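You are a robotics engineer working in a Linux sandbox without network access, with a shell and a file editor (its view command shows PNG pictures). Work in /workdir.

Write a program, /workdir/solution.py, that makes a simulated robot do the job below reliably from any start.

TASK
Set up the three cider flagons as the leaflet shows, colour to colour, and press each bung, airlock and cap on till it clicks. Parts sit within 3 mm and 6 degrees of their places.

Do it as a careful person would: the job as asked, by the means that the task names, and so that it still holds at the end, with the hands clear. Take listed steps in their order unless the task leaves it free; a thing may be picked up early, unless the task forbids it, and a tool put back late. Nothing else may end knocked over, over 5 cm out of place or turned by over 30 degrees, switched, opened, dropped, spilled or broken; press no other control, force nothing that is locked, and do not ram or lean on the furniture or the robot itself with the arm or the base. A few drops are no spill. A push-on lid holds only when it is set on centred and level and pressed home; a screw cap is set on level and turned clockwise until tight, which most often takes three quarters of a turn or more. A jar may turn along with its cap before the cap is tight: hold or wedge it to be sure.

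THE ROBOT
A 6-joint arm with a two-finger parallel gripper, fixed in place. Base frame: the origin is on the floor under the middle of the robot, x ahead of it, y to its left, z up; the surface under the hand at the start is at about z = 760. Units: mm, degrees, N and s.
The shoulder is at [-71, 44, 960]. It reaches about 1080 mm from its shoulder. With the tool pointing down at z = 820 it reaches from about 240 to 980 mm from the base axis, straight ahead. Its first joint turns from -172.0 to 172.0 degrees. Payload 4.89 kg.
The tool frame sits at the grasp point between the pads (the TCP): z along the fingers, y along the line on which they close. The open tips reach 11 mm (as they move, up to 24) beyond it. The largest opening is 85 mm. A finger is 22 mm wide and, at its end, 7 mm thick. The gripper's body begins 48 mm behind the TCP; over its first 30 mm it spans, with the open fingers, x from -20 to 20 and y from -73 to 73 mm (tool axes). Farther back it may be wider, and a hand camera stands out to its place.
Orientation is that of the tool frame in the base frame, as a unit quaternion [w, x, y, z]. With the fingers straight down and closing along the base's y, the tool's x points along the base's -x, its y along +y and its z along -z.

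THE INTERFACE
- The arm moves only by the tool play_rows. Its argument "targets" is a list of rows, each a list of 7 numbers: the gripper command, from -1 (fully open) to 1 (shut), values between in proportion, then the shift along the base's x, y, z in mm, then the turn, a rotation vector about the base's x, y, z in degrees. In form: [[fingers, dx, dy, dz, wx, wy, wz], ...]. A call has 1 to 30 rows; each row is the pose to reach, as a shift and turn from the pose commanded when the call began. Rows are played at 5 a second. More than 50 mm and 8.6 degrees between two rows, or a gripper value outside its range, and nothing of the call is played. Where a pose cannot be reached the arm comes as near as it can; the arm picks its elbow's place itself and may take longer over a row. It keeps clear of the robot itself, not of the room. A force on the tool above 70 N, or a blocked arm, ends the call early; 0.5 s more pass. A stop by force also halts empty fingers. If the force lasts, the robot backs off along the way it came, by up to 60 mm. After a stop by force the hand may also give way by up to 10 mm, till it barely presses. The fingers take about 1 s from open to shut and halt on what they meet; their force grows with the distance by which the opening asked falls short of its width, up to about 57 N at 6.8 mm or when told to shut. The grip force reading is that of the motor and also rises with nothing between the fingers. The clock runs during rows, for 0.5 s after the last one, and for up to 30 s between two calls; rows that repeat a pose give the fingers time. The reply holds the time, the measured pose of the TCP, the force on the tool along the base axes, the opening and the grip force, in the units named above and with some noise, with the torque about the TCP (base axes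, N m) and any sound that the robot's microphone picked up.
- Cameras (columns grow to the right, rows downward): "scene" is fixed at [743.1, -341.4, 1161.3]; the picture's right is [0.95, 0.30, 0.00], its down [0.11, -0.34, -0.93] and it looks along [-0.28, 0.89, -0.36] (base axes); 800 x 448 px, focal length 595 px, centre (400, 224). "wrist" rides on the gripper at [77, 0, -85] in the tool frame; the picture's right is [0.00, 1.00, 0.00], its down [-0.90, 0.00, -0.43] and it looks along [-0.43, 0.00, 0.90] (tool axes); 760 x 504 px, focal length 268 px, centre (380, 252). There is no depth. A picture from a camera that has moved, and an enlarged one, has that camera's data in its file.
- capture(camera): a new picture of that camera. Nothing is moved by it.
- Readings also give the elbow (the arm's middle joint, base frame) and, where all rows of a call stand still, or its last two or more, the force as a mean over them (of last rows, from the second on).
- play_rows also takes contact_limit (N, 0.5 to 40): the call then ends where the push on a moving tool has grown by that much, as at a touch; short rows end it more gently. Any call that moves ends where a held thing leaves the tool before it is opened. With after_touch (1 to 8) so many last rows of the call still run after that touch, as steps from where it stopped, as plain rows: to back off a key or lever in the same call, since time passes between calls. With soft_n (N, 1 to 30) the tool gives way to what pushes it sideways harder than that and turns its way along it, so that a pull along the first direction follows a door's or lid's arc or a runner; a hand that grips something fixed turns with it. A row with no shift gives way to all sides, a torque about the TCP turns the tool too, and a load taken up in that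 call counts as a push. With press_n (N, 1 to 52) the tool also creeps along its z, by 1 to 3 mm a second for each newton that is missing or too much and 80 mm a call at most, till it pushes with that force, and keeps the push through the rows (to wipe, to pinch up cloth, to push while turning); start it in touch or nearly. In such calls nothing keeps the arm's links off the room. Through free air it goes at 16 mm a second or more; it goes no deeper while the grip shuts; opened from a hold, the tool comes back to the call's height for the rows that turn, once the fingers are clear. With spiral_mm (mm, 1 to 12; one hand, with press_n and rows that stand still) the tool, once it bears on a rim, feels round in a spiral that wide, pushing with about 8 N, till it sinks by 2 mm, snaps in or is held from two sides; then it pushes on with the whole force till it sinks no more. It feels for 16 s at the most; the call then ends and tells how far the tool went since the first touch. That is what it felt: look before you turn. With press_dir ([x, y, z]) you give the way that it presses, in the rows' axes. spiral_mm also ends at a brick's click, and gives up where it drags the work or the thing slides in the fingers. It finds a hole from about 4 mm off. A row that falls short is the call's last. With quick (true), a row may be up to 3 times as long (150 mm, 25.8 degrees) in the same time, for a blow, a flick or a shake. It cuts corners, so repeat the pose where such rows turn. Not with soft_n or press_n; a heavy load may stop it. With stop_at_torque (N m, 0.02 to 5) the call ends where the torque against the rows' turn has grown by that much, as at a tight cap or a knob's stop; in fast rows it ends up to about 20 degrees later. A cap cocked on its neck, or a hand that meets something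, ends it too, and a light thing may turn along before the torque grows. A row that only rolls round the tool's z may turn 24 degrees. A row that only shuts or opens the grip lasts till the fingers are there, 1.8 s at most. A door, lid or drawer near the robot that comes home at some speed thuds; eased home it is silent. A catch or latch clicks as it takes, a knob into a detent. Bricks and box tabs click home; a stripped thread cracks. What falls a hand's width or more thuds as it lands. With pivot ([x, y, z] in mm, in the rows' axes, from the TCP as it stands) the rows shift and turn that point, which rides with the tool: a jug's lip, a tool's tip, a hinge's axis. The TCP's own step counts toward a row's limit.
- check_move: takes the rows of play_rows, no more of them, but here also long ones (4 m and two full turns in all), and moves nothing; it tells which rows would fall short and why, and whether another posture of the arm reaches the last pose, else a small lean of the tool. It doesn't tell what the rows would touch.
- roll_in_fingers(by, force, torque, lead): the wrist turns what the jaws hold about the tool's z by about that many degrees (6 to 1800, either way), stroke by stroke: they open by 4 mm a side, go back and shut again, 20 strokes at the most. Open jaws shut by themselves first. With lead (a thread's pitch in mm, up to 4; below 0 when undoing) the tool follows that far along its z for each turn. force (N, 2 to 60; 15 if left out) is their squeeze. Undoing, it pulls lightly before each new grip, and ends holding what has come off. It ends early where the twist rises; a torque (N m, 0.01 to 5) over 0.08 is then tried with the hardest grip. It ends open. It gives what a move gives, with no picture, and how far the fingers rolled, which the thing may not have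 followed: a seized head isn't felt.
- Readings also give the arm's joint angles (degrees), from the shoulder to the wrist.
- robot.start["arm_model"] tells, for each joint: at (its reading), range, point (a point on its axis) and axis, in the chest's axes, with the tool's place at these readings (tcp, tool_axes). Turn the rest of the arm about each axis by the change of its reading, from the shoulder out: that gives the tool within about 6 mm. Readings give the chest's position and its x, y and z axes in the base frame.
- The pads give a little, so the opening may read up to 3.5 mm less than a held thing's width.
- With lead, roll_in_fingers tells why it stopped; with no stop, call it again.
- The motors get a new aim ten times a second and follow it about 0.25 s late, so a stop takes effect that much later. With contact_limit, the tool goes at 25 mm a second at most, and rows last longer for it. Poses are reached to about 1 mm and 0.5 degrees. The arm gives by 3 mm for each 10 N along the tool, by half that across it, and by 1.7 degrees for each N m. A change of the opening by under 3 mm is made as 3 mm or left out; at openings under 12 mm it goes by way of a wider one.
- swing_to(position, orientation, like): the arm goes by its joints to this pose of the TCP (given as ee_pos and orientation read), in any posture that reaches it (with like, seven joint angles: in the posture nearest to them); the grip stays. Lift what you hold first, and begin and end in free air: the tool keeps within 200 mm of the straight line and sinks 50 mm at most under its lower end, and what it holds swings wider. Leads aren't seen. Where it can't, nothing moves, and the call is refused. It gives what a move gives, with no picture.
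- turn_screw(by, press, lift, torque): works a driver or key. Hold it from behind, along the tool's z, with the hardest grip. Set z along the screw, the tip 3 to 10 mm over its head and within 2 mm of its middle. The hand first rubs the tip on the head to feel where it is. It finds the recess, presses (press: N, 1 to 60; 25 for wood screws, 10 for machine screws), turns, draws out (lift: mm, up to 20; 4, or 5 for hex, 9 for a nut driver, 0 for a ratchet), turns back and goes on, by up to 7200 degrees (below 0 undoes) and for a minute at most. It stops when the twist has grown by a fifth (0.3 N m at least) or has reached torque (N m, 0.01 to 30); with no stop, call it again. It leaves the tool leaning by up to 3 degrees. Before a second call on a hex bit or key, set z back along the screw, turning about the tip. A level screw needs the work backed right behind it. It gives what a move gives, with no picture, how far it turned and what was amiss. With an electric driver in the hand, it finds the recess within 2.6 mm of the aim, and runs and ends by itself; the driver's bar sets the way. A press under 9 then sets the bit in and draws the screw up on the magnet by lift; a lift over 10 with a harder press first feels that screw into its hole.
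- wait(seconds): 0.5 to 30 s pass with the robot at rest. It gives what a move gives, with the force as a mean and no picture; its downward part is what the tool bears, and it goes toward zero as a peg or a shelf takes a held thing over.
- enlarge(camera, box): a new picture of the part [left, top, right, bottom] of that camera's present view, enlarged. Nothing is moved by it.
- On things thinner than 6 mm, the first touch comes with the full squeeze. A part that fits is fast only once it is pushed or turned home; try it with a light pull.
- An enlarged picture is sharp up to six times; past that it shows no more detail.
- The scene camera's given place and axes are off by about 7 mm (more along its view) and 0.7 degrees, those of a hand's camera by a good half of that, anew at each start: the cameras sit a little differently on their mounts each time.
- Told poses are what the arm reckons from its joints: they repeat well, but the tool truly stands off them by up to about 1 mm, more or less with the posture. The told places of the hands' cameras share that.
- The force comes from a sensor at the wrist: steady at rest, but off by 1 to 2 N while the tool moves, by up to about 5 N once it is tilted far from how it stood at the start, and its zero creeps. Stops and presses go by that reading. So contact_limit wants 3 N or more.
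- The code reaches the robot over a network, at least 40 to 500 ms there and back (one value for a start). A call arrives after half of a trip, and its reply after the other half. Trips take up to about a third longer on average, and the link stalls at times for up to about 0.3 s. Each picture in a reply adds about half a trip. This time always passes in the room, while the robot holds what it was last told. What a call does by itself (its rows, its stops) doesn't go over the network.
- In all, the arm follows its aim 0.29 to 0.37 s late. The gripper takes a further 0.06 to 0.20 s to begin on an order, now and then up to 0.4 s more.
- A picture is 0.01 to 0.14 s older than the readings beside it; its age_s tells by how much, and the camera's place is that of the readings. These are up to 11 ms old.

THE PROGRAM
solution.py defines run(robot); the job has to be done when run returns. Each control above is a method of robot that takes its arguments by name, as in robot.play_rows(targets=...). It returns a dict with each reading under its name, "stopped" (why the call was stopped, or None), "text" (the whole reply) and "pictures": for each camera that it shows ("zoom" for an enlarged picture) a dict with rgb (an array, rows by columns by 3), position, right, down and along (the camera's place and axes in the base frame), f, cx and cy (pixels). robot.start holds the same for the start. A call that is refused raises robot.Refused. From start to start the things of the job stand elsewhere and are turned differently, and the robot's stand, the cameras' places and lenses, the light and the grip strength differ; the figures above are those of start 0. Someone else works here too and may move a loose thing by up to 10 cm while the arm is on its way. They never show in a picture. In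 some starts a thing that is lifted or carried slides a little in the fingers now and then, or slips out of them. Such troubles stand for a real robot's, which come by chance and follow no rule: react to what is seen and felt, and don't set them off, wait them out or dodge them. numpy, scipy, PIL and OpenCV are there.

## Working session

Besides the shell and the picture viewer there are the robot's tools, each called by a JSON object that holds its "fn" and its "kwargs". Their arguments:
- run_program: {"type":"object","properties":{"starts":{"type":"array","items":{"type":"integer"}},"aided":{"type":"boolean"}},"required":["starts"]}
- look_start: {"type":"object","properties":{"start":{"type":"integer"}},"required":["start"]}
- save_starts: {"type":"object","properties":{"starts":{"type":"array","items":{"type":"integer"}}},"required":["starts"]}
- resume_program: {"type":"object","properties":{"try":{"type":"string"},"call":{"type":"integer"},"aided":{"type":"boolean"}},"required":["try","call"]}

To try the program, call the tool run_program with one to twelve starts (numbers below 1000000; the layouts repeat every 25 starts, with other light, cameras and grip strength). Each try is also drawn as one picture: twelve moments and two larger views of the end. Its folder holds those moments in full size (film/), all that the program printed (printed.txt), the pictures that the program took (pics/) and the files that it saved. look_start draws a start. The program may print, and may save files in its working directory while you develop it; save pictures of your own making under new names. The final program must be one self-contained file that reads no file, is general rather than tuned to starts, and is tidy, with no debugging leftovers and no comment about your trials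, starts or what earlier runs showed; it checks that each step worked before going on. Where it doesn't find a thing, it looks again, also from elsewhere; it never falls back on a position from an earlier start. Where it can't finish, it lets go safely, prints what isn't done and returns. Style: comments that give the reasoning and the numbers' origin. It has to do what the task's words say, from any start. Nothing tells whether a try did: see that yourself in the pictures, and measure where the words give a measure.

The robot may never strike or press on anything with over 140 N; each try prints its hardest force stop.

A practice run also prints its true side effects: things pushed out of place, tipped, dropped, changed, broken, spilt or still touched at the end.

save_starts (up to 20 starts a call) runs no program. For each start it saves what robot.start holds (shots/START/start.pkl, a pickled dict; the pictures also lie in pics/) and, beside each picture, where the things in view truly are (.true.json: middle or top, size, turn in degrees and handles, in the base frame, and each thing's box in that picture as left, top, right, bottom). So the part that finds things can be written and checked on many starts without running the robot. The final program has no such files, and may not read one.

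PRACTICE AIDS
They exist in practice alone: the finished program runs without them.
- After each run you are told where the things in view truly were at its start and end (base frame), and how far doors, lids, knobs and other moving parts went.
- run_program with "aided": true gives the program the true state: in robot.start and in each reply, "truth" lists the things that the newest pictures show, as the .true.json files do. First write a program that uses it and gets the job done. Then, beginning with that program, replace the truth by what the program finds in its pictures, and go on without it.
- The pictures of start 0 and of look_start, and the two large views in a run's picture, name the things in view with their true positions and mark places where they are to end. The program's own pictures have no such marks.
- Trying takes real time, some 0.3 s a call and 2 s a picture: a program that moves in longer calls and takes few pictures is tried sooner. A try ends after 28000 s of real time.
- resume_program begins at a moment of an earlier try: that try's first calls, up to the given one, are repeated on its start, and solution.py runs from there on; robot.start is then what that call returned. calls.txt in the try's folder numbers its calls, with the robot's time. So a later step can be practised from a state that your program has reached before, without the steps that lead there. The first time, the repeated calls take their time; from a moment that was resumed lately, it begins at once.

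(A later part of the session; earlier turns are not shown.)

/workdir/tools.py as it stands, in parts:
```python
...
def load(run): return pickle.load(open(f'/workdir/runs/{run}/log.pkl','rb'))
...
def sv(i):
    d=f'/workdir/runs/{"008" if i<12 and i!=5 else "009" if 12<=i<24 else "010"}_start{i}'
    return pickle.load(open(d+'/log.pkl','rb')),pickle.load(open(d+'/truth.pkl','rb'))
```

```bash
cd /workdir; cat src/e_plan.py; cat dev.py; cat t.py
```

```text
# ------------------------------------------------------------------------------------------
# Keeping clear. The room is a relief: the height of whatever is highest over each spot.
# The hand and the arm stay above it, so straight up is always a safe way out.
# ------------------------------------------------------------------------------------------

# Margins (mm) for the fingertips, the rest of the hand and the arm, from tight to roomy, and
# what each grade costs in the choice of a grasp.
GRADES = (((1, 5, 10), 8.0), ((2, 5, 18), 3.0), ((5, 10, 18), 0.8), ((10, 18, 28), 0.0))
MARGINS = (0, 1, 2, 5, 10, 18, 28)


class Relief:
    def __init__(self, plan, heights):
        self.plan, self.grown = plan, {0: heights}

    def depth(self, points, margin):
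        """How deep each point lies under the relief, once that is widened by the margin."""
        for less, more in zip(MARGINS, MARGINS[1:MARGINS.index(margin) + 1]):
            if more not in self.grown:
                disc = np.hypot(*np.mgrid[less - more:more - less + 1, less - more:more - less + 1])
                self.grown[more] = cv2.dilate(self.grown[less], np.uint8(disc < more - less + 0.3))
        cells = np.clip(self.plan.cells(points) + 0.5, 0, self.plan.count - 1).astype(int)
        return self.grown[margin][cells[..., 1], cells[..., 0]] - points[..., 2]


class Table:
    """The table's level, the mat on it, and the clutter: all that is not modelled as a thing."""

    def __init__(self, tray):
        self.tray = tray
        self.fine, self.coarse = Plan(tray.pose[0], 560, 1), Plan(tray.pose[0], 560, 4)
        self.on_mat = np.zeros((self.coarse.count,) * 2, bool)
        self.clutter = np.zeros((self.fine.count,) * 2, np.float32)
        self.stamps = {}

    @property
    def level(self):
        return self.tray.pose[0][2]

    def learn_mat(self, views):
        self.on_mat |= mat_outline(self.coarse.paint(views, "mat", self.level) > 0.5)

    def learn_clutter(self, views, things):
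        """On the mat, clutter reaches up to where some view first sees past it. Beside the mat
        nothing is known, so the relief rises there to the height of fruit and tumblers."""
        plan = self.coarse
        empty = [view.map("clear") * ((view.map("mat") > 0.4) | silhouettes(view, things, 3))
                 for view in views]
        solid, height = self.on_mat.copy(), np.zeros(self.on_mat.shape, np.float32)
        for z in range(2, 280, 12):
            points = plan.points(self.level + z)[solid]
            solid[solid] = np.max([view.sample(mask, view.project(points)[0])
                                   for view, mask in zip(views, empty)], axis=0) < 0.5
            # What is under 20 mm across is a shadow or an outline.
            solid = ndimage.binary_opening(solid, np.ones((5, 5)))
            height[solid] = z + 12
        outside = plan.cell * ndimage.distance_transform_edt(~self.on_mat)
        height = np.where(self.on_mat, height, np.minimum(25 + 0.8 * outside, 150)).astype(np.float32)
        cells = np.rint(plan.cells(self.fine.points(0.0))).astype(int)
        self.clutter = height[cells[..., 1], cells[..., 0]]

    def _stamp(self, thing):
        """The window of the fine grid that a thing covers, and its top's height in there."""
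        key = thing.kind, thing.pose[0].tobytes(), thing.pose[1].tobytes()
        if key not in self.stamps:
            corners = self.fine.cells(thing.world(np.vstack([piece.points for piece in thing.pieces])))
            low, high = (np.clip(end, 0, self.fine.count - 1).astype(int)
                         for end in (corners.min(axis=0), corners.max(axis=0) + 2))
            window = np.s_[low[1]:high[1], low[0]:high[0]]
            above = thing.local(self.fine.place(*np.mgrid[window], 2000.0))
            down = -UP[None] @ thing.pose[1]
            top = 2000.0 - np.min([piece.entry(above.reshape(-1, 3), down) for piece in thing.pieces],
                                  axis=0).reshape(above.shape[:2])
            if thing.kind == "tray":
                across = np.min([np.hypot(above[..., 0] - x, above[..., 1])
                                 for x in WELL_PITCH * np.arange(-1, 2)], axis=0)
                top[across < WELL_RADIUS] = self.level + WELL_FLOOR
            self.stamps[key] = window, top
        return self.stamps[key]

    def relief(self, things, clutter=True):
        heights = np.float32(self.level + self.clutter * clutter)
        for thing in things:
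            window, top = self._stamp(thing)
            heights[window] = np.maximum(heights[window], top)
        return Relief(self.fine, heights)


@cache
def hand_skin(gap):
    """Points on the fingertips, and more thinly on the rest of the hand."""
    pieces = hand_shape(gap)
    tips = [pieces[i] for i in (0, 1, 4, 5)]
    return (np.vstack([piece.skin(5.0) for piece in tips]),
            np.vstack([piece.skin(16.0) for piece in pieces if piece not in tips]))


# The lower half of a ball, as directions from its middle.
UNDERSIDE = np.array([-UP] + [heading(a) * np.cos(dip) - UP * np.sin(dip)
                              for a in range(0, 360, 45) for dip in (0.1, 0.8)])


def arm_skin(kinematics, joints):
    centres, radii = kinematics.balls(joints)
    # The four balls at the shoulder stay within the robot's own stand.
    return (centres[4:, None] + radii[4:, None, None] * UNDERSIDE).reshape(-1, 3)


def placed(pose, points):
    return pose[0] + points @ pose[1].T


def backed_off(pose, distance):
    return shifted(pose, -distance * pose[1][:, 2])


def tightness(kinematics, relief, stops, worst=np.inf):
    """What it costs to put the hand at these (pose, gap) stops: inf if it touches or can't reach,
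    or if the cost would be above `worst`."""
    tips = np.vstack([placed(pose, hand_skin(gap)[0]) for pose, gap in stops])
    # Downward the fingertips need just 2 mm, for they have to reach round flat things.
    grades = list(takewhile(lambda grade: relief.depth(tips, grade[0][0]).max() < 0.2 - min(grade[0][0], 2),
                            [grade for grade in GRADES if grade[1] <= worst]))
    joints = [kinematics.joints(pose) for pose, _ in (stops[0], stops[-1]) if grades]
    if not grades or any(q is None for q in joints):
        return np.inf
    hand = np.vstack([placed(pose, hand_skin(gap)[1]) for pose, gap in stops])
    arm = np.vstack([arm_skin(kinematics, q) for q in joints])
    # The last 15 degrees before a joint's limit leave little room for corrections.
    spare = np.minimum(joints - kinematics.limits[:, 0], kinematics.limits[:, 1] - joints).min()
    for margins, cost in reversed(grades):
        if all(relief.depth(points, margin).max() < -margin
               for points, margin in zip((hand, arm), margins[1:])):
            return cost + 3.0 * ramp(spare, 15.0, 0.0)
    return np.inf


def route(kinematics, relief, start, goal, gap, load=None):
    """Poses from start to goal: straight up as far as needed, across with all joints turning
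    evenly, and straight down. `load` is the thing carried, with its pose in the tool's axes."""
    first, last = kinematics.joints(start, slack=10), kinematics.joints(goal, slack=2)
    if first is None or last is None:
        return None
    count = int(max(np.abs(last - first).max() / 5, np.linalg.norm(goal[0] - start[0]) / 25)) + 1
    joints = np.linspace(first, last, count + 1)
    poses = [start] + [kinematics.pose(q) for q in joints[1:-1]] + [goal]
    tips, hand = hand_skin(gap)
    skins = [(tips, 18), (hand, 28)]
    if load:
        skins.append((load.world(np.vstack([piece.points for piece in load.pieces])), 10))
    if load and load.kind == "flagon":                 # it is full: keep it upright all the way
        poses[1:-1] = [(point, shortest_turn(axes @ load.axis, UP) @ axes) for point, axes in poses[1:-1]]
    for _ in range(3):                                 # lifting moves the arm's links, so check again
        heights = []
        for pose, q in zip(poses, joints):
            lack = [relief.depth(placed(pose, points), margin).max() + 18 for points, margin in skins]
            heights.append(pose[0][2] + max(*lack, relief.depth(arm_skin(kinematics, q), 28).max() + 18, 0))
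        heights = ndimage.maximum_filter1d(heights, 3)
        # One rise and one descent, without bobbing in between.
        heights = np.minimum(np.maximum.accumulate(heights), np.maximum.accumulate(heights[::-1])[::-1])
        poses = [(np.array([*point[:2], z]), axes) for (point, axes), z in zip(poses, heights)]
        joints = [kinematics.joints(pose, slack=8) for pose in poses]
        if any(q is None for q in joints):
            return None
    return poses + [goal]


# ------------------------------------------------------------------------------------------
# Grasps
# ------------------------------------------------------------------------------------------

# Each part's cylinder for the pads: from, to (mm along it), its width, and spots to aim at.
GRIPPED = {"flagon": (115, 135, 34, (125, 128)), "bung": (13, 26, 31, (20, 23)),
           "airlock": (27, 70, 32, (42, 54)), "cap": (0, 13, 40, (7.5, 10))}
SPARES = ((9, 0.0), (5, 0.7), (3, 2.0))     # room between each open pad and the part, and its cost
BACK_OFF = 40.0                             # the straight approach, longer than any part is gripped
SPINS = {spin: turn(UP * spin) for spin in range(0, 360, 15)}


class Grasp:
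    """The tool's pose in a part's axes. Turned about the part's axis it is just as good."""

    def __init__(self, pose, width, cost):
        self.width, self.cost, self.slant = width, cost, angle_between(pose[1][:, 2], -UP)
        self.poses = [(spin @ pose[0], spin @ pose[1]) for spin in SPINS.values()]


@cache
def grasps(kind):
    """Grasps across the part's axis at every slant, the better the more of it the pads cover."""
    low, high, width, spots = GRIPPED[kind]
    along, tip, found = np.outer(np.arange(low + 0.5, high), UP), tip_reach(width), []
    for slant in range(-60, 61, 15) if kind == "flagon" else range(-165, 181, 15):
        axes = tool_down(0, slant)
        for spot, depth, aside in product(spots, (3.5, 5, 8, 12), (-6, 0, 6)):
            point = UP * spot + axes @ [aside, 0, depth - tip]
            x, _, z = ((along - point) @ axes).T
            # The pad is 22 mm wide; its outer 2 mm and its last millimetre don't count.
            covered = np.sum((np.abs(x) < 9) & (z < tip - 1) & (z > tip - 35))
            corners = point + np.array([(11, 0, tip), (-11, 0, tip)]) @ axes.T
            if covered >= 8 and (kind != "flagon" or corners[:, 2].min() > low):
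                cost = 0.4 * max(0, min(18, high - low) - covered) + 0.15 * abs(aside)
                # With the camera on the side of its lower end, that end can be seen going in.
                found.append(Grasp((point, axes), width, cost + 0.1 * (12 - depth) + 1.0 * (slant > 20)))
    if kind == "airlock":
        # Where both its sides are walled in, an airlock is taken end to end. The pads go 13 mm
        # past its axis, so that one of them bears on the cup's rim below as well as above.
        for side in (-1, 1):
            axes = turn([90 * side, 0, 0]) @ tool_down(0)
            found.append(Grasp((UP * 35 + axes @ [0, 0, 13 - tip_reach(70)], axes), 70, 6.0))
    return found


def lean_cost(degrees):
    """A leaning hand needs more room and sees less."""
    return 2.0 * (degrees / 45.0) ** 2


def holds(kinematics, grasp, part_pose, relief, limit, liking=None):
    """The ways to take or leave a part at a pose with this grasp that cost less than the limit:
    {spin about the part's axis: (cost, tool pose, opening)}."""
    found = {}
    for spin, tool in zip(SPINS, (compose(part_pose, pose) for pose in grasp.poses)):
        lean = np.degrees(np.arccos(np.clip(-tool[1][2, 2], -1, 1)))
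        base = lean_cost(lean) + 6.0 * abs(tool[1][2, 1])     # pads that don't close level push it about
        if lean > 110 or base > limit or relief.depth(placed(tool, hand_skin(grasp.width)[0]), 1).max() > 0:
            continue
        if kinematics.joints(shifted(tool, 70 * UP)) is None:
            continue
        base += liking(tool) if liking else 0.0
        for spare, price in SPARES:
            opening, best = min(grasp.width + 2 * spare, 85), found.get(spin, (limit,))[0]
            if base + price < best:
                stops = [(tool, grasp.width)] + [(backed_off(tool, way), opening)
                                                 for way in (0, 7, 15, 25, BACK_OFF)]
                cost = base + price + tightness(kinematics, relief, stops, best - base - price)
                if cost < best:
                    found[spin] = cost, tool, opening
    return found


class Transfer(NamedTuple):
    cost: float
    take: tuple                  # the tool's pose and opening at the part
    take_opening: int
    leave: tuple                 # and at the goal
    leave_opening: int


def plan_transfer(kinematics, part, goal, relief, limit=30.0, likings=(None, None)):
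    """The cheapest grasp that suits both the part's pose and the goal, or None."""
    labelled = part.kind == "flagon"
    poses = [pose if labelled else (pose[0], axes_about(pose[1][:, 2])) for pose in (part.pose, goal)]
    tilts = [angle_between(pose[1][:, 2], UP) for pose in poses]

    def least(grasp):
        """The cost that the two leans alone come to."""
        leans = [abs(grasp.slant - tilt) for tilt in tilts]
        return grasp.cost + sum(map(lean_cost, leans)) if leans[0] < 80 else np.inf

    best = None
    for grasp in sorted(grasps(part.kind), key=least):
        if least(grasp) >= limit:
            break
        takes = holds(kinematics, grasp, poses[0], relief,
                      limit - grasp.cost - lean_cost(abs(grasp.slant - tilts[1])), likings[0])
        if not takes:
            continue
        left = limit - grasp.cost - min(cost for cost, _, _ in takes.values())
        leaves = holds(kinematics, grasp, poses[1], relief, left, likings[1])
        for spin, other in product(takes, leaves):
            # A flagon set down with its label astray has to be turned afterwards.
            cost = grasp.cost + takes[spin][0] + leaves[other][0] + 8.0 * (labelled and spin != other)
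            if cost < limit:
                best, limit = Transfer(cost, *takes[spin][1:], *leaves[other][1:]), cost
    return best
import glob,time,pickle,sys
for f in sorted(glob.glob('/workdir/src/[a-h]_*.py')): exec(compile(open(f).read(),f,'exec'))
from tools import mont,sv,load
np.set_printoptions(precision=2,suppress=True,linewidth=220)
def mkview(p,cam):
    return View(p,cam,Thing('hand',None,(p['tcp'],p['R']),hand_shape(round(min(p['gap'],85)))) if p['cam']!='scene' else None)
def survey(i):
    log,truth=sv(i); cam=Camera(); ps=[p for p in log if p['cam']=='wrist']
    cam.learn_mat([p['rgb'] for p in ps]); return [mkview(p,cam) for p in ps],truth,log
def draw(view,things,zoom=1,others=None):
    im=cv2.resize(view.rgb,None,fx=zoom,fy=zoom,interpolation=cv2.INTER_CUBIC)
    for t in things:
        for paint,P,uv,n,s in outline(view,t,[o for o in (others or things) if o is not t]):
            for u in uv: cv2.circle(im,(int(u[0]*zoom*16-8),int(u[1]*zoom*16-8)),16,(255,255,255) if paint!='white' else (255,0,255),-1,cv2.LINE_AA,4)
    return im
def paints(view):
    o=np.zeros(view.rgb.shape,np.float32)
    for k,c in dict(mat=(0,70,0),wood=(110,70,30),white=(170,170,170),red=(255,0,0),yellow=(255,255,0),blue=(0,80,255)).items():
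        m=view.map(k)[...,None]; o=o*(1-m)+m*c
    return np.uint8(o*(.4+.6*view.map('clear')[...,None])+40*(1-view.map('clear')[...,None]))
DEBUG=[0]
def tmatch(thing,truth):
    nm={'flagon':'stoneware flagon','cap':'dust cap','stand':'airlock stand'}.get(thing.kind,thing.kind)
    ts=[t for t in truth if t['name']==nm]
    if not ts: return None,np.full(3,np.nan)
    t=min(ts,key=lambda t:np.linalg.norm(t['centre']-thing.middle)); return t,thing.middle-t['centre']
def found(i):
    vs,truth,log=survey(i); m,ts=pickle.load(open('/workdir/found.pkl','rb'))[i]; vs[0].camera.mount[:]=m
    return vs,truth,[Thing(*t) for t in ts]
def crop(view,thing,things,half=45,zoom=4,paint=False):
    uv=view.project(thing.middle)[0]; u,v=np.int32(uv)
    im=draw(view,[thing],zoom,things) if not paint else cv2.resize(paints(view),None,fx=zoom,fy=zoom,interpolation=cv2.INTER_CUBIC)
    return cv2.warpAffine(im,np.float32([[1,0,(half-u)*zoom],[0,1,(half-v)*zoom]]),(2*half*zoom,2*half*zoom))
from dev import *
import multiprocessing as mp
cv2.setNumThreads(1)
def job(i):
    vs,truth,log=survey(i); t0=time.time()
    sc=Camera(); sc.learn_mat([log[0]['rgb']]); pl=places_to_search(View(log[0],sc))
    tr=find_tray(vs[:1],pl[0])
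    fit(tr,vs,reaches=(15,12,8,5,3,2,2),calibrate=True)
    lf=find_leaflet(vs,tr[0]); st=find_stand(vs,tr[0],[lf] if lf else [])
    fit([lf,st],vs,tr,reaches=(15,10,6,4,3))
    T=Table(tr[0]); T.learn_mat(vs)
    others=tr+[lf,st]; parts=[]; del DEBUG[1:]
    for kinds in (KINDS[:1],KINDS[1:]):
        for c in COLOURS: parts+=find_parts(c,kinds,vs,T,others+parts).values()
    q=fit(others+parts,vs,reaches=(4,3,2),calibrate=True); lv=tr[0].pose[0][2]
    err=[np.linalg.norm(tmatch(p,truth)[1]-[0,0,lv-740]) for p in parts]
    sc=[x for d in DEBUG[1:] for x in d]
    print(i,len(parts),'err %.1f'%max(err),parts[int(np.argmax(err))],'low',sorted(sc,key=lambda x:x[1])[0],[round(angle_between(p.axis,UP)) for p in parts if p.kind=='airlock'],sum(p.freedom is LOOSE for p in parts),'%.0fs'%(time.time()-t0),flush=True)
    return vs[0].camera.mount,[(t.kind,t.colour,t.pose) for t in others+parts]
np.set_printoptions(legacy='1.25')
with mp.Pool(2) as P: R=P.map(job,range(25),1)
pickle.dump(R,open('found.pkl','wb'))
```

```bash
cd /workdir; cat src/e4.py; cat src/xlib.py; cat tools.py; cat t4.py; ls runs; ls runs/006_start0 runs/006_start0/pics | head -60
```

```text
import pickle
def run(robot):
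    arm=Arm(robot); K=arm.kinematics; log=[]; truth={}
    def pic(cam,tag=''):
        r=robot.capture(camera=cam); p=dict(r['pictures'][cam]); p['rgb']=np.array(p['rgb'])
        p.update(tcp=arm.pose[0],R=arm.pose[1],gap=arm.gap,tag=tag,cam=cam); log.append(p)
        for t in r['truth']: truth[(t['name'],tuple(t['centre']))]=t
    def swing(pose):
        a,b=K.joints(arm.aim,9),K.joints(pose); n=int(np.abs(a-b).max()/6)+1
        ps=[K.pose(a+(b-a)*i/n) for i in range(1,n)]
        ps=[(np.array([p[0],p[1],max(p[2],1075)]),R) for p,R in ps]
        s=arm.follow(ps+[pose],rest=2)
        if s: print('STOP',s)
        return np.abs(K.joints(arm.pose,9)-np.array(arm.reading['joint angles'])[[0,1,3,4,5,6]]).max()
    def view(target,yaw,offs,tag):
        best=None
        for dy in (0,15,-15,30,-30):
          for back in (0,60,120,180,240):
            for h in (470,440):
                c=target+offs+UP*h; c=c-back*unit([c[0]-60,c[1],0])
                R=tool_down(yaw+dy); s=R@[-np.sin(.16),0,np.cos(.16)]
                R=shortest_turn(s,unit(target-c))@R; p=c-R@[76.5,0,-85]
                if K.joints((p,R)) is not None and p[2]>1075:
                    cost=abs(dy)+back/3+(470-h)/3
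                    if best is None or cost<best[0]: best=(cost,(p,R))
        if best: e=swing(best[1]); pic('wrist',tag); return round(best[0]),round(e,1)
    pic('scene','start'); arm.follow([(np.array([*arm.aim[0][:2],1120.]),arm.aim[1])])
    c=np.mean([t['centre'] for t in truth.values() if t['name'] in('bung','dust cap','airlock')],0); c[2]=740
    out=[view(c,heading_of(c-[60,0,0]),-70*unit([c[0]-60,c[1],0]),'first')]
    st=[t for t in truth.values() if t['name']=='airlock stand']
    for dx,dy in ((120,0),(0,120),(0,-120),(-120,0)):
        if st: break
        view(c+[dx,dy,0],heading_of(c-[60,0,0]),-70*unit([c[0]-60,c[1],0]),'extra'); st=[t for t in truth.values() if t['name']=='airlock stand']
    yaw=st[0]['yaw']; u=heading(yaw); w=heading(yaw+90); o=np.array(st[0]['centre'])-219*u+11*w; o[2]=740
    for tx,ty,y,ox,oy in ((0,-80,90,0,-130),(-130,-90,180,140,20),(150,-70,0,-140,20),(0,-110,-90,0,150)):
        out.append(view(o+tx*u+ty*w,yaw+y,ox*u+oy*w,'survey'))
    pic('scene','end')
    pickle.dump(log,open('log.pkl','wb')); pickle.dump(list(truth.values()),open('truth.pkl','wb'))
import numpy as np, pickle, time
from scipy.spatial.transform import Rotation as Rot
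def q2R(q): return Rot.from_quat([q[1],q[2],q[3],q[0]]).as_matrix()
def Rz(a): return Rot.from_euler('z',a,degrees=True).as_matrix()
def Ry(a): return Rot.from_euler('y',a,degrees=True).as_matrix()
def Rx(a): return Rot.from_euler('x',a,degrees=True).as_matrix()
DOWN=np.diag([-1.,1,-1])
def down(yaw,tilt=0): return Rz(yaw)@DOWN@Ry(tilt)
class X:
    def __init__(s,robot):
        s.r=robot; s.last=robot.start; s.g=-1; s.n=0; s.log=[]
        s.cp=np.array(s.last['ee_pos']); s.cR=q2R(s.last['orientation'])
    @property
    def p(s): return np.array(s.last['ee_pos'])
    @property
    def R(s): return q2R(s.last['orientation'])
    def show(s,tag=''):
        l=s.last
        print(tag,'t',l['clock'],'p',l['ee_pos'],'cmd',s.cp.round(1),'F',l['force'],'gap',l['finger_gap'],l['gripper_force'],'stop',l['stopped'],[x for x in l['text'].split('\n') if x.split(':')[0] not in ('mean force','clock','ee_pos','orientation','force','wrist_torque','finger_gap','gripper_force','joint angles','elbow','chest position','chest axes',"joints allow a turn about the tool's z of")])
    def go(s,p=None,R=None,step=45,hold=0,g=None,**kw):
        p=s.cp if p is None else np.array(p,float); R=s.cR if R is None else R
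        if g is not None: s.g=g
        d=p-s.cp; w=Rot.from_matrix(R@s.cR.T).as_rotvec(degrees=True)
        n=int(max(1,np.ceil(np.linalg.norm(d)/step),np.ceil(np.linalg.norm(w)/8)))
        if n+hold>30:
            s.go(s.cp+d/2,Rot.from_rotvec(w/2,degrees=True).as_matrix()@s.cR,step,0,**kw)
            if s.last['stopped']: return s.last
            return s.go(p,R,step,hold,**kw)
        rows=[[s.g,*(d*min(i,n)/n),*(w*min(i,n)/n)] for i in range(1,n+1+hold)]
        s.last=s.r.play_rows(targets=[[float(x) for x in r] for r in rows],**kw)
        if s.last['stopped'] or 'press_n' in kw: s.cp,s.cR=s.p,s.R
        else: s.cp,s.cR=p,R
        return s.last
    def grip(s,gap): return s.go(g=float(np.clip(1-2*gap/85,-1,1)),hold=1)
    def pic(s,cam='wrist',box=None,tag=''):
        r=s.r.capture(camera=cam) if box is None else s.r.enlarge(camera=cam,box=[int(b) for b in box])
        p=dict(r['pictures'][cam if box is None else 'zoom']); p['rgb']=np.array(p['rgb'])
        p.update(tcp=s.p,R=s.R,gap=s.last['finger_gap'],q=s.last['joint angles'],tag=tag,cam=cam,truth=r.get('truth'))
        s.log.append(p); return p
    def zoom(s,cam,P,rad,tag=''):
        c=s.r.start['pictures']['scene'] if cam=='scene' else None
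        if c is None:
            pos=s.p+s.R@[77,0,-85]; A=np.array([[0,1,0],[-.903,0,-.43],[-.43,0,.903]])@s.R.T; f,cx,cy=267.6,380,252
        else: pos=c['position']; A=np.array([c['right'],c['down'],c['along']]); f,cx,cy=c['f'],c['cx'],c['cy']
        v=A@(np.array(P)-pos); u=cx+f*v[0]/v[2]; w=cy+f*v[1]/v[2]; r=f*rad/v[2]
        return s.pic(cam,[max(0,u-r),max(0,w-r),min(2*cx,u+r),min(2*cy,w+r)],tag)
    def save(s): pickle.dump(s.log,open('log.pkl','wb'))
import pickle,numpy as np,cv2
from PIL import Image
def mont(ims,path,cols=2,size=None):
    ims=[np.asarray(i) for i in ims]
    if size: ims=[cv2.resize(i,(int(i.shape[1]*size),int(i.shape[0]*size)),interpolation=cv2.INTER_AREA if size<1 else cv2.INTER_CUBIC) for i in ims]
    H=max(i.shape[0] for i in ims); W=max(i.shape[1] for i in ims)
    rows=(len(ims)+cols-1)//cols
    o=np.zeros((rows*H,cols*W,3),np.uint8)
    for k,i in enumerate(ims):
        if i.ndim==2: i=np.dstack([i]*3)
        o[k//cols*H:k//cols*H+i.shape[0],k%cols*W:k%cols*W+i.shape[1]]=i
    Image.fromarray(o).save(path)
def load(run): return pickle.load(open(f'/workdir/runs/{run}/log.pkl','rb'))
def proj(p,P):
    A=np.array([p['right'],p['down'],p['along']]); v=(np.asarray(P,float)-p['position'])@A.T
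    return np.stack([p['cx']+p['f']*v[...,0]/v[...,2],p['cy']+p['f']*v[...,1]/v[...,2]],-1)
def backz(p,uv,z):
    A=np.array([p['right'],p['down'],p['along']]); d=np.array([(uv[0]-p['cx'])/p['f'],(uv[1]-p['cy'])/p['f'],1])@A
    o=p['position']; return (o+d*(z-o[2])/d[2])
def sv(i):
    d=f'/workdir/runs/{"008" if i<12 and i!=5 else "009" if 12<=i<24 else "010"}_start{i}'
    return pickle.load(open(d+'/log.pkl','rb')),pickle.load(open(d+'/truth.pkl','rb'))
from dev import *
import multiprocessing as mp
cv2.setNumThreads(1)
SEAT={'flagon':6,'bung':128,'airlock':132,'cap':191}
def job(i):
    vs,truth,ts=found(i); t0=time.time()
    K=Kinematics(pickle.load(open(f'shots/{i}/start.pkl','rb')))
    T=Table(ts[0]); T.learn_mat(vs); T.learn_clutter(vs,ts); t1=time.time()
    fixed=[t for t in ts if t.kind in('tray','stand','leaflet')]; parts=[t for t in ts if t.kind in KINDS]
    goal=lambda p:(ts[0].world([108*(COLOURS.index(p.colour)-1),0,SEAT[p.kind]]),ts[0].pose[1])
    out=[]
    for p in parts:
        k=KINDS.index(p.kind)
        seated=[q.at(goal(q)) for q in parts if KINDS.index(q.kind)<=k and q is not p]
        loose=[q for q in parts if KINDS.index(q.kind)>=k and q is not p]
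        if p.kind=='flagon': seated=[]
        R=T.relief(fixed+seated+loose)
        r=plan_transfer(K,p,goal(p),R)
        if r is None or r[0]>(13 if p.kind=='flagon' else 10):
            R0=T.relief(fixed+[q for q in parts if q is not p]); best=99
            for g in grasps(p.kind):
                if abs(g.slant-angle_between(p.axis,UP))<50:
                    o=holds(K,g,(p.pose[0],axes_about(p.axis)),R0,best-g.cost)
                    if o: best=g.cost+min(c for c,_,_ in o.values())
            out.append('%s%s@%d,%d:%s/now %.0f'%(p.colour[0],p.kind[:3],*ts[0].local(p.middle)[:2],'-' if r is None else '%.0f'%r[0],best))
    print(i,out,'%.1f %.0fs'%(t1-t0,time.time()-t1),flush=True)
    if i in(1,16):
        h=T.relief(fixed+parts).grown[0]-T.level; return cv2.applyColorMap(np.uint8(np.sqrt(np.clip(h,0,280)/280)*255),cv2.COLORMAP_TURBO)[::-1,:,::-1]
print({k:len(grasps(k)) for k in KINDS},[len(x) for x in hand_skin(50)])
with mp.Pool(2) as P: R=P.map(job,range(25),1)
mont([r for r in R if r is not None],'v/a.png',2,.7)
002_start1
004_start0
005_start0
006_start0
007_start0
008_start0
008_start1
008_start10
008_start11
008_start2
008_start3
008_start4
008_start5
008_start6
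008_start7
008_start8
008_start9
009_start12
009_start13
009_start14
009_start15
009_start16
009_start17
009_start18
009_start19
009_start20
009_start21
009_start22
009_start23
010_start24
010_start5
runs/006_start0:
calls.txt
film
film.png
log.pkl
pics
printed.txt
solution.py

runs/006_start0/pics:
000_scene.json
000_scene.png
000_wrist.json
000_wrist.png
007_zoom.json
007_zoom.png
008_wrist.json
008_wrist.png
013_zoom.json
013_zoom.png
014_wrist.json
014_wrist.png
020_scene.json
020_scene.png
021_wrist.json
021_wrist.png
024_wrist.json
024_wrist.png
025_zoom.json
025_zoom.png
029_zoom.json
029_zoom.png
031_wrist.json
031_wrist.png
035_wrist.json
035_wrist.png
036_zoom.json
036_zoom.png
037_zoom.json
037_zoom.png
062_zoom.json
062_zoom.png
063_scene.json
063_scene.png
064_wrist.json
064_wrist.png
071_scene.json
071_scene.png
072_wrist.json
072_wrist.png
073_zoom.json
073_zoom.png
```

View /workdir/start0/pics/000_scene.png

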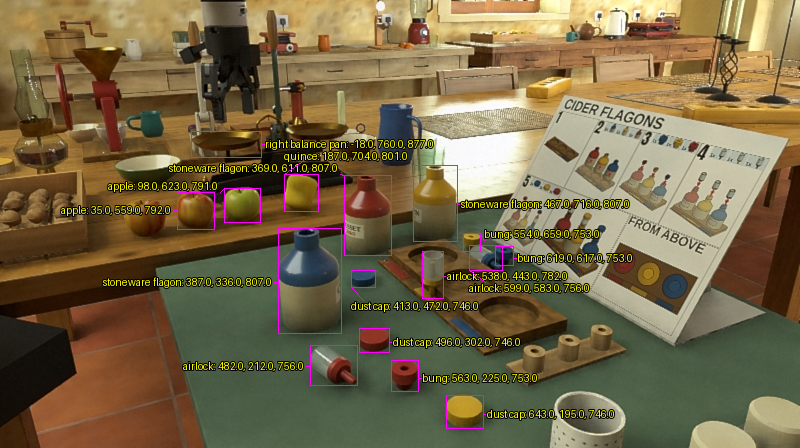

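```bash
cd /workdir; ls v; cat runs/006_start0/printed.txt | cut -c1-260 | head -70; cat runs/006_start0/calls.txt | cut -c1-200 | sed -n 1,12p; cat runs/007_start0/printed.txt | cut -c1-260 | head -40
```

```text
a.png
b.png
scene_0.png
scene_12.png
scene_18.png
scene_24.png
scene_6.png
wrist_0.png
wrist_12.png
wrist_18.png
wrist_24.png
wrist_6.png
at neck t 7.1 p [369.1, 611.0, 880.0] cmd [369. 611. 880.] F [-0.2, 0.2, 0.6] T [-0.04, -0.02, 0.0] gap 55.1 0.1 stop None ['mean force: [-0.18, 0.44, 0.03]']
gripped t 9.0 p [368.9, 611.2, 880.1] cmd [369. 611. 880.] F [-1.5, 1.5, 0.4] T [-0.06, -0.05, -0.01] gap 32.6 56.4 stop None ['mean force: [-1.05, 0.96, 0.47]']
lifted t 11.1 p [369.2, 611.1, 929.8] cmd [369. 611. 930.] F [-0.1, 0.1, -6.6] T [-0.01, -0.02, -0.01] gap 32.6 56.5 stop None ['mean force: [-0.29, -0.13, -6.33]']
over well t 14.4 p [506.7, 565.4, 904.9] cmd [506.  565.4 905. ] F [-0.3, 0.0, -6.0] T [-0.01, -0.03, 0.0] gap 32.6 56.8 stop None ['mean force: [-0.07, 0.05, -6.35]']
down t 16.6 p [506.3, 566.1, 885.9] cmd [506.3 566.1 885.9] F [0.2, 0.3, -5.3] T [0.01, -0.08, 0.0] gap 32.6 57.1 stop stopped in row 1: the force on the tool changed by as much as was asked; the commanded pose now lies on the row's line, as far along as the t
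still t 18.1 p [506.3, 566.1, 885.9] cmd [506.3 566.1 885.9] F [0.0, 0.1, -5.7] T [0.01, -0.04, 0.0] gap 32.3 57.0 stop None ['mean force: [-0.02, 0.14, -5.51]']
open t 19.7 p [506.3, 565.5, 886.2] cmd [506.3 566.1 885.9] F [0.1, 0.3, 0.4] T [-0.04, 0.02, -0.02] gap 55.1 0.1 stop None ['mean force: [0.03, 0.35, -0.73]']
   truth stoneware flagon [506.0, 566.0, 813.0] -29.0 0 [746.0, 881.0]
bung gripped t 29.7 p [563.1, 224.0, 778.5] cmd [563. 225. 778.] F [0.0, 0.4, 2.8] T [-0.06, -0.05, 0.0] gap 19.0 56.4 stop None ['mean force: [0.14, 0.24, 1.74]']
lifted t 32.1 p [562.5, 223.8, 960.3] cmd [563. 225. 960.] F [0.0, -0.1, 0.0] T [0.01, 0.01, -0.03] gap 18.4 56.8 stop None ['mean force: [-0.51, 0.06, 0.33]']
over t 38.0 p [505.8, 565.0, 926.2] cmd [506.  565.4 926. ] F [0.1, 0.4, 0.6] T [-0.06, 0.01, -0.02] gap 28.9 56.9 stop None ['mean force: [0.16, 0.41, 0.47]']
bung t 39.8 p [505.7, 564.8, 920.2] cmd [506.  565.4 920. ] F [0.2, 0.1, 0.6] T [-0.01, 0.04, 0.0] gap 28.9 57.0 stop None ['mean force: [0.06, 0.27, 0.42]']
bung t 41.2 p [505.8, 564.7, 919.0] cmd [506.  565.4 918.5] F [0.0, 0.1, 0.8] T [-0.01, 0.01, 0.01] gap 28.9 57.2 stop None ['mean force: [0.05, 0.18, 0.46]']
bung t 42.5 p [505.8, 564.8, 917.3] cmd [506.  565.4 917. ] F [-0.2, 0.3, 0.2] T [-0.03, -0.01, -0.01] gap 28.9 57.2 stop None ['mean force: [-0.19, 0.29, 0.65]']
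bung t 43.9 p [505.6, 564.9, 917.2] cmd [506.  565.4 915.5] F [-0.2, 0.5, 3.0] T [0.01, 0.03, 0.0] gap 28.9 56.8 stop None ['mean force: [-0.44, 0.32, 2.73]']
bung t 45.3 p [505.6, 565.2, 916.5] cmd [506.  565.4 914. ] F [-0.8, 0.0, 5.9] T [-0.02, 0.02, -0.01] gap 28.9 56.2 stop None ['mean force: [-0.72, -0.05, 5.75]']
bung t 46.7 p [505.6, 565.0, 915.9] cmd [506.  565.4 912.5] F [-1.1, -0.1, 7.7] T [-0.06, 0.02, 0.01] gap 28.9 56.9 stop None ['mean force: [-1.05, -0.24, 7.58]']
bung t 48.0 p [505.6, 565.0, 915.5] cmd [506.  565.4 911. ] F [-1.5, -0.5, 8.7] T [-0.04, -0.01, 0.0] gap 28.9 56.7 stop None ['mean force: [-1.19, -0.47, 8.63]']
bung t 49.4 p [505.6, 565.0, 914.6] cmd [506.  565.4 909.5] F [-1.4, -0.8, 11.4] T [-0.06, 0.08, 0.0] gap 28.9 56.9 stop None ['mean force: [-1.58, -0.74, 11.29]']
bung t 50.8 p [505.6, 565.0, 914.3] cmd [506.  565.4 908. ] F [-1.9, -1.0, 12.6] T [-0.05, 0.04, 0.0] gap 28.9 56.7 stop None ['mean force: [-1.7, -0.84, 12.48]']
bung t 52.1 p [505.8, 565.2, 912.1] cmd [506.  565.4 906.5] F [-1.5, -0.4, 11.1] T [-0.08, 0.04, -0.02] gap 28.9 57.0 stop None ['mean force: [-1.3, -0.55, 10.86]']
bung t 53.5 p [505.8, 565.2, 912.1] cmd [506.  565.4 905. ] F [-1.8, -1.1, 15.2] T [-0.08, 0.09, -0.02] gap 28.9 56.5 stop None ['mean force: [-1.94, -1.12, 14.77]']
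bung t 54.9 p [505.8, 565.2, 911.9] cmd [506.  565.4 903.5] F [-2.4, -1.4, 17.0] T [-0.07, 0.05, -0.02] gap 28.9 56.6 stop None ['mean force: [-2.19, -1.36, 16.64]']
bung t 56.3 p [505.5, 565.0, 911.4] cmd [506.  565.4 902. ] F [-2.5, -1.7, 18.6] T [-0.07, 0.07, -0.03] gap 28.9 56.5 stop None ['mean force: [-2.45, -1.6, 18.52]']
bung t 57.7 p [505.5, 565.0, 911.0] cmd [506.  565.4 900.5] F [-2.8, -1.8, 20.8] T [-0.11, 0.1, -0.02] gap 28.9 56.7 stop None ['mean force: [-2.82, -1.92, 20.68]']
bung t 59.0 p [505.7, 565.1, 910.6] cmd [506.  565.4 899. ] F [-3.2, -2.1, 22.9] T [-0.12, 0.1, -0.02] gap 28.9 57.0 stop None ['mean force: [-3.14, -2.25, 22.7]']
bung t 60.4 p [505.7, 565.0, 910.2] cmd [506.  565.4 897.5] F [-3.4, -2.9, 26.1] T [-0.09, 0.17, -0.03] gap 28.9 56.9 stop None ['mean force: [-3.74, -2.77, 25.94]']
bung t 61.8 p [505.5, 564.8, 909.8] cmd [506.  565.4 896. ] F [-4.1, -3.2, 28.4] T [-0.13, 0.14, -0.02] gap 28.9 56.8 stop None ['mean force: [-4.12, -3.14, 28.25]']
bung t 63.2 p [505.5, 565.1, 905.3] cmd [506.  565.4 894.5] F [-2.6, -1.4, 23.0] T [-0.28, 0.11, 0.0] gap 28.9 56.7 stop None ['mean force: [-3.67, -2.58, 25.85]', 'heard: snap']
bung t 64.6 p [505.5, 565.1, 905.3] cmd [506.  565.4 893. ] F [-4.3, -2.3, 26.8] T [-0.28, 0.2, 0.0] gap 28.9 57.7 stop None ['mean force: [-3.88, -2.7, 25.68]']
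   truth bung [507.0, 566.0, 881.0] -23.0 0 [868.0, 894.0]
relax t 66.4 p [505.5, 565.1, 905.6] cmd [506.  565.4 908. ] F [-0.1, 0.6, -5.9] T [-0.08, 0.01, 0.01] gap 28.9 56.5 stop None ['mean force: [0.11, 0.66, -3.73]']
pull t 67.7 p [505.9, 565.2, 907.5] cmd [506.  565.4 910. ] F [0.3, 0.6, -6.5] T [-0.09, 0.08, 0.0] gap 28.9 56.9 stop None ['mean force: [0.22, 0.54, -6.49]']
   truth bung [506.0, 566.0, 881.0] -23.0 0 [868.0, 894.0]
1 1.1 s play_rows
2 3.5 s play_rows
3 5.3 s play_rows
4 7.1 s play_rows
5 9.0 s play_rows
6 9.1 s enlarge
7 9.3 s capture
8 11.1 s play_rows
9 13.1 s play_rows
10 14.4 s play_rows
11 14.5 s enlarge
12 14.6 s capture
 t 79.2 p [465.1, 220.6, 897.4] cmd [465.2 220.9 897.5] F [-0.9, -1.4, 0.3] gap 55.8 0.1 stop None []
[29.9, 14.4, 0.0, 138.9, 181.4, 126.8, -131.7]
at t 82.4 p [465.3, 220.9, 767.1] cmd [465.2 220.9 767.5] F [-1.1, -1.3, 0.0] gap 55.8 0.0 stop None []
grip t 83.9 p [465.3, 220.9, 767.2] cmd [465.2 220.9 767.5] F [-0.9, -1.5, 0.4] gap 31.3 2.4 stop None []
grip t 85.5 p [465.3, 220.9, 767.2] cmd [465.2 220.9 767.5] F [-0.9, -1.6, 0.0] gap 31.3 18.6 stop None []
grip t 86.9 p [465.3, 220.9, 767.2] cmd [465.2 220.9 767.5] F [-0.9, -1.3, 0.0] gap 31.3 32.5 stop None []
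tip in tool [ 3.00520382e+01 -1.99025451e-14  4.63154942e+01]
lifted t 89.3 p [465.1, 220.8, 997.0] cmd [465.2 220.9 997.5] F [-1.6, -2.0, -1.0] gap 31.3 32.5 stop None []
[39.6, 19.9, 0.0, 108.7, 173.4, 86.2, -3.9]
over t 96.6 p [497.9, 557.0, 953.6] cmd [497.9 557.3 954. ] F [0.1, -1.3, 0.5] gap 31.3 33.2 stop None []
   truth airlock [506.0, 565.0, 934.0] -135.0 1 [899.0, 970.0]
tip 894 t 98.5 p [498.1, 556.9, 947.8] cmd [497.9 557.3 948. ] F [0.4, -1.0, 0.4] gap 31.3 32.3 stop None []
tip 892 t 99.9 p [497.8, 557.1, 945.8] cmd [497.9 557.3 946. ] F [0.3, -1.2, 0.4] gap 31.3 32.5 stop None []
tip 890 t 101.3 p [498.1, 557.3, 943.8] cmd [497.9 557.3 944. ] F [1.3, -0.3, 1.3] gap 31.3 32.5 stop None []
tip 888 t 102.6 p [498.1, 557.4, 941.4] cmd [497.9 557.3 942. ] F [0.6, -1.1, 0.8] gap 31.3 32.8 stop None []
tip 886 t 104.0 p [498.3, 557.5, 939.5] cmd [497.9 557.3 940. ] F [0.4, -1.4, 0.3] gap 31.3 32.5 stop None []
tip 884 t 105.4 p [498.2, 557.5, 937.2] cmd [497.9 557.3 938. ] F [0.3, -1.3, 0.2] gap 31.3 32.3 stop None []
tip 882 t 106.8 p [498.1, 557.5, 935.4] cmd [497.9 557.3 936. ] F [0.1, -1.1, 0.5] gap 31.3 31.9 stop None []
tip 880 t 108.1 p [498.0, 557.6, 933.1] cmd [497.9 557.3 934. ] F [-0.1, -1.4, 0.0] gap 31.3 32.4 stop None []
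tip 878 t 109.5 p [498.0, 557.3, 931.4] cmd [497.9 557.3 932. ] F [-0.2, -1.0, 0.6] gap 31.3 32.8 stop None []
tip 876 t 110.8 p [498.1, 557.5, 929.2] cmd [497.9 557.3 930. ] F [0.4, -1.3, 0.5] gap 31.3 32.4 stop None []
tip 874 t 112.2 p [498.1, 557.5, 927.7] cmd [497.9 557.3 928. ] F [0.2, -1.2, 2.0] gap 31.3 32.7 stop None []
tip 872 t 113.6 p [498.0, 557.4, 927.6] cmd [497.9 557.3 926. ] F [0.2, -1.4, 4.8] gap 31.3 32.9 stop None []
tip 870 t 115.0 p [498.0, 557.3, 927.5] cmd [497.9 557.3 924. ] F [0.3, -1.3, 8.3] gap 31.3 32.6 stop None []
   truth airlock [506.0, 565.0, 908.0] -135.0 0 [873.0, 943.0]
relax t 116.9 p [498.0, 557.3, 927.6] cmd [498.  557.3 927.5] F [0.4, -0.9, 3.4] gap 31.3 32.2 stop None []
open t 118.5 p [497.9, 557.3, 927.2] cmd [498.  557.3 927.5] F [0.5, -1.3, 0.6] gap 50.0 0.0 stop None []
   truth airlock [506.0, 565.0, 908.0] -135.0 0 [873.0, 943.0]
   truth airlock [506.0, 565.0, 908.0] -135.0 0 [873.0, 943.0]
regrip t 126.7 p [506.4, 565.2, 944.4] cmd [506.  565.4 945. ] F [-0.3, 0.9, 0.7] gap 30.3 21.4 stop None []
push t 128.1 p [506.4, 565.2, 944.3] cmd [506.  565.4 944. ] F [-0.3, 0.5, 3.2] gap 30.3 21.4 stop None []
push t 129.4 p [506.5, 565.3, 944.2] cmd [506.  565.4 942. ] F [-0.4, 0.6, 7.3] gap 30.3 21.5 stop None []
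push t 130.8 p [506.7, 565.5, 944.1] cmd [506.  565.4 940. ] F [-1.0, 0.2, 10.8] gap 30.3 21.9 stop None []
push t 132.2 p [506.5, 565.6, 944.0] cmd [506.  565.4 938. ] F [-0.1, 0.3, 14.6] gap 30.3 21.8 stop None []
push t 133.5 p [506.7, 565.7, 944.0] cmd [506.  565.4 936. ] F [-1.7, -1.2, 16.8] gap 30.3 22.0 stop None []
push t 134.9 p [506.2, 565.8, 943.0] cmd [506.  565.4 934. ] F [-0.9, -0.3, 18.9] gap 30.3 22.0 stop None ['heard: snap']
   truth airlock [506.0, 566.0, 907.0] -135.0 0 [872.0, 942.0]
cap t 147.1 p [495.8, 302.2, 765.6] cmd [496. 302. 766.] F [0.0, 0.8, 0.9] gap 39.4 16.7 stop None []
cap t 148.4 p [495.8, 302.2, 765.6] cmd [496. 302. 766.] F [0.4, 0.7, 0.8] gap 39.4 26.8 stop None []
over t 154.2 p [505.7, 565.5, 974.6] cmd [506.  565.4 975. ] F [0.1, 0.8, 0.6] gap 39.4 26.8 stop None []
```

```bash
cd /workdir; python -c "
import pickle
s=pickle.load(open('shots/0/start.pkl','rb')); print(s.keys()); print(s['text'][:3000])
from tools import *
log,truth=sv(0)
for t in truth[:40]: print(t)
" | cut -c1-300; ls runs/004_start0/pics runs/005_start0/pics runs/002_start1/pics | head -80
```

```text
dict_keys(['stopped', 'text', 'clock', 'ee_pos', 'orientation', 'force', 'wrist_torque', 'finger_gap', 'gripper_force', 'joint angles', 'elbow', 'chest position', 'chest axes', 'pictures', 'arm_model'])
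clock: 0.0
ee_pos: [118.8, 596.2, 980.0]
orientation: [0.0, 0.0, 1.0, 0.0]
force: [0.0, 0.0, 0.0]
wrist_torque: [0.0, 0.0, 0.0]
finger_gap: 85.3
gripper_force: 0.2
joint angles: [71.4, 16.4, 0.0, 95.4, 111.8, 90.0, 71.4]
elbow: [92.0, 116.0, 1368.1]
chest position: [-0.0, 0.1, 960.0]
chest axes: [[1.0, 0.0, 0.0], [0.0, 1.0, 0.0], [0.0, 0.0, 1.0]]
{'name': 'stoneware flagon', 'centre': [369.0, 611.0, 807.0], 'size': [84.0, 84.0, 135.0], 'yaw': -30.0, 'tilt': 0, 'foot_top_z': [740.0, 875.0]}
{'name': 'stoneware flagon', 'centre': [467.0, 716.0, 807.0], 'size': [84.0, 84.0, 135.0], 'yaw': -61.0, 'tilt': 0, 'foot_top_z': [740.0, 875.0]}
{'name': 'stoneware flagon', 'centre': [387.0, 336.0, 807.0], 'size': [84.0, 84.0, 135.0], 'yaw': 125.0, 'tilt': 0, 'foot_top_z': [740.0, 875.0]}
{'name': 'bung', 'centre': [563.0, 225.0, 753.0], 'size': [31.0, 31.0, 26.0], 'yaw': -35.0, 'tilt': 0, 'foot_top_z': [740.0, 766.0]}
{'name': 'airlock', 'centre': [482.0, 212.0, 756.0], 'size': [32.0, 32.0, 70.0], 'yaw': -30.0, 'tilt': 90, 'foot_top_z': [740.0, 772.0]}
{'name': 'dust cap', 'centre': [496.0, 302.0, 746.0], 'size': [40.0, 40.0, 13.0], 'yaw': 50.0, 'tilt': 0, 'foot_top_z': [740.0, 753.0]}
{'name': 'bung', 'centre': [554.0, 659.0, 753.0], 'size': [31.0, 31.0, 26.0], 'yaw': -140.0, 'tilt': 0, 'foot_top_z': [740.0, 766.0]}
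{'name': 'airlock', 'centre': [538.0, 443.0, 782.0], 'size': [32.0, 32.0, 70.0], 'yaw': -22.0, 'tilt': 0, 'foot_top_z': [747.0, 817.0]}
{'name': 'dust cap', 'centre': [643.0, 195.0, 746.0], 'size': [40.0, 40.0, 13.0], 'yaw': -136.0, 'tilt': 0, 'foot_top_z': [740.0, 753.0]}
{'name': 'bung', 'centre': [619.0, 617.0, 753.0], 'size': [31.0, 31.0, 26.0], 'yaw': -109.0, 'tilt': 0, 'foot_top_z': [740.0, 766.0]}
{'name': 'airlock', 'centre': [599.0, 583.0, 756.0], 'size': [32.0, 32.0, 70.0], 'yaw': 46.0, 'tilt': 90, 'foot_top_z': [737.0, 774.0]}
{'name': 'dust cap', 'centre': [413.0, 472.0, 746.0], 'size': [40.0, 40.0, 13.0], 'yaw': -5.0, 'tilt': 0, 'foot_top_z': [740.0, 753.0]}
{'name': 'apple', 'centre': [98.0, 623.0, 791.0], 'size': [70.0, 70.0, 61.0], 'yaw': -145.0, 'tilt': 0, 'foot_top_z': [760.0, 821.0]}
{'name': 'apple', 'centre': [35.0, 559.0, 792.0], 'size': [73.0, 71.0, 65.0], 'yaw': 130.0, 'tilt': 0, 'foot_top_z': [760.0, 825.0]}
{'name': 'quince', 'centre': [187.0, 704.0, 801.0], 'size': [80.0, 77.0, 81.0], 'yaw': 44.0, 'tilt': 0, 'foot_top_z': [760.0, 841.0]}
{'name': 'right balance pan', 'centre': [-18.0, 760.0, 877.0], 'moves': 'turns', 'axis': [0.71, -0.71, 0.0], 'pivot': [-18.0, 760.0, 840.0], 'now': 0.0, 'shut_open': [-10.0, 10.0]}
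{'name': 'airlock stand', 'centre': [745.0, 342.0, 755.0], 'size': [44.0, 160.0, 30.0], 'yaw': -45.0, 'tilt': 0, 'foot_top_z': [740.0, 770.0]}
{'name': 'cider flagons leaflet', 'centre': [797.0, 634.0, 873.0], 'size': [420.0, 193.0, 265.0], 'yaw': -45.0, 'tilt': 0, 'foot_top_z': [740.0, 1005.0]}
runs/002_start1/pics:
000_scene.json
000_scene.png
000_wrist.json
000_wrist.png

runs/004_start0/pics:
000_scene.json
000_scene.png
000_wrist.json
000_wrist.png
001_zoom.json
001_zoom.png
002_zoom.json
002_zoom.png
003_zoom.json
003_zoom.png
004_zoom.json
004_zoom.png
005_zoom.json
005_zoom.png
006_zoom.json
006_zoom.png
007_zoom.json
007_zoom.png
008_zoom.json
008_zoom.png
009_zoom.json
009_zoom.png

runs/005_start0/pics:
000_scene.json
000_scene.png
000_wrist.json
000_wrist.png
003_wrist.json
003_wrist.png
006_wrist.json
006_wrist.png
008_wrist.json
008_wrist.png
011_wrist.json
011_wrist.png
013_wrist.json
013_wrist.png
016_scene.json
016_scene.png
017_zoom.json
017_zoom.png
018_wrist.json
018_wrist.png
020_zoom.json
020_zoom.png
021_wrist.json
021_wrist.png
024_zoom.json
024_zoom.png
025_wrist.json
025_wrist.png
027_zoom.json
027_zoom.png
028_wrist.json
028_wrist.png
030_zoom.json
030_zoom.png
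031_wrist.json
031_wrist.png
034_zoom.json
034_zoom.png
035_wrist.json
035_wrist.png
037_zoom.json
037_zoom.png
038_wrist.json
038_wrist.png
042_wrist.json
042_wrist.png
043_scene.json
043_scene.png
045_wrist.json
```

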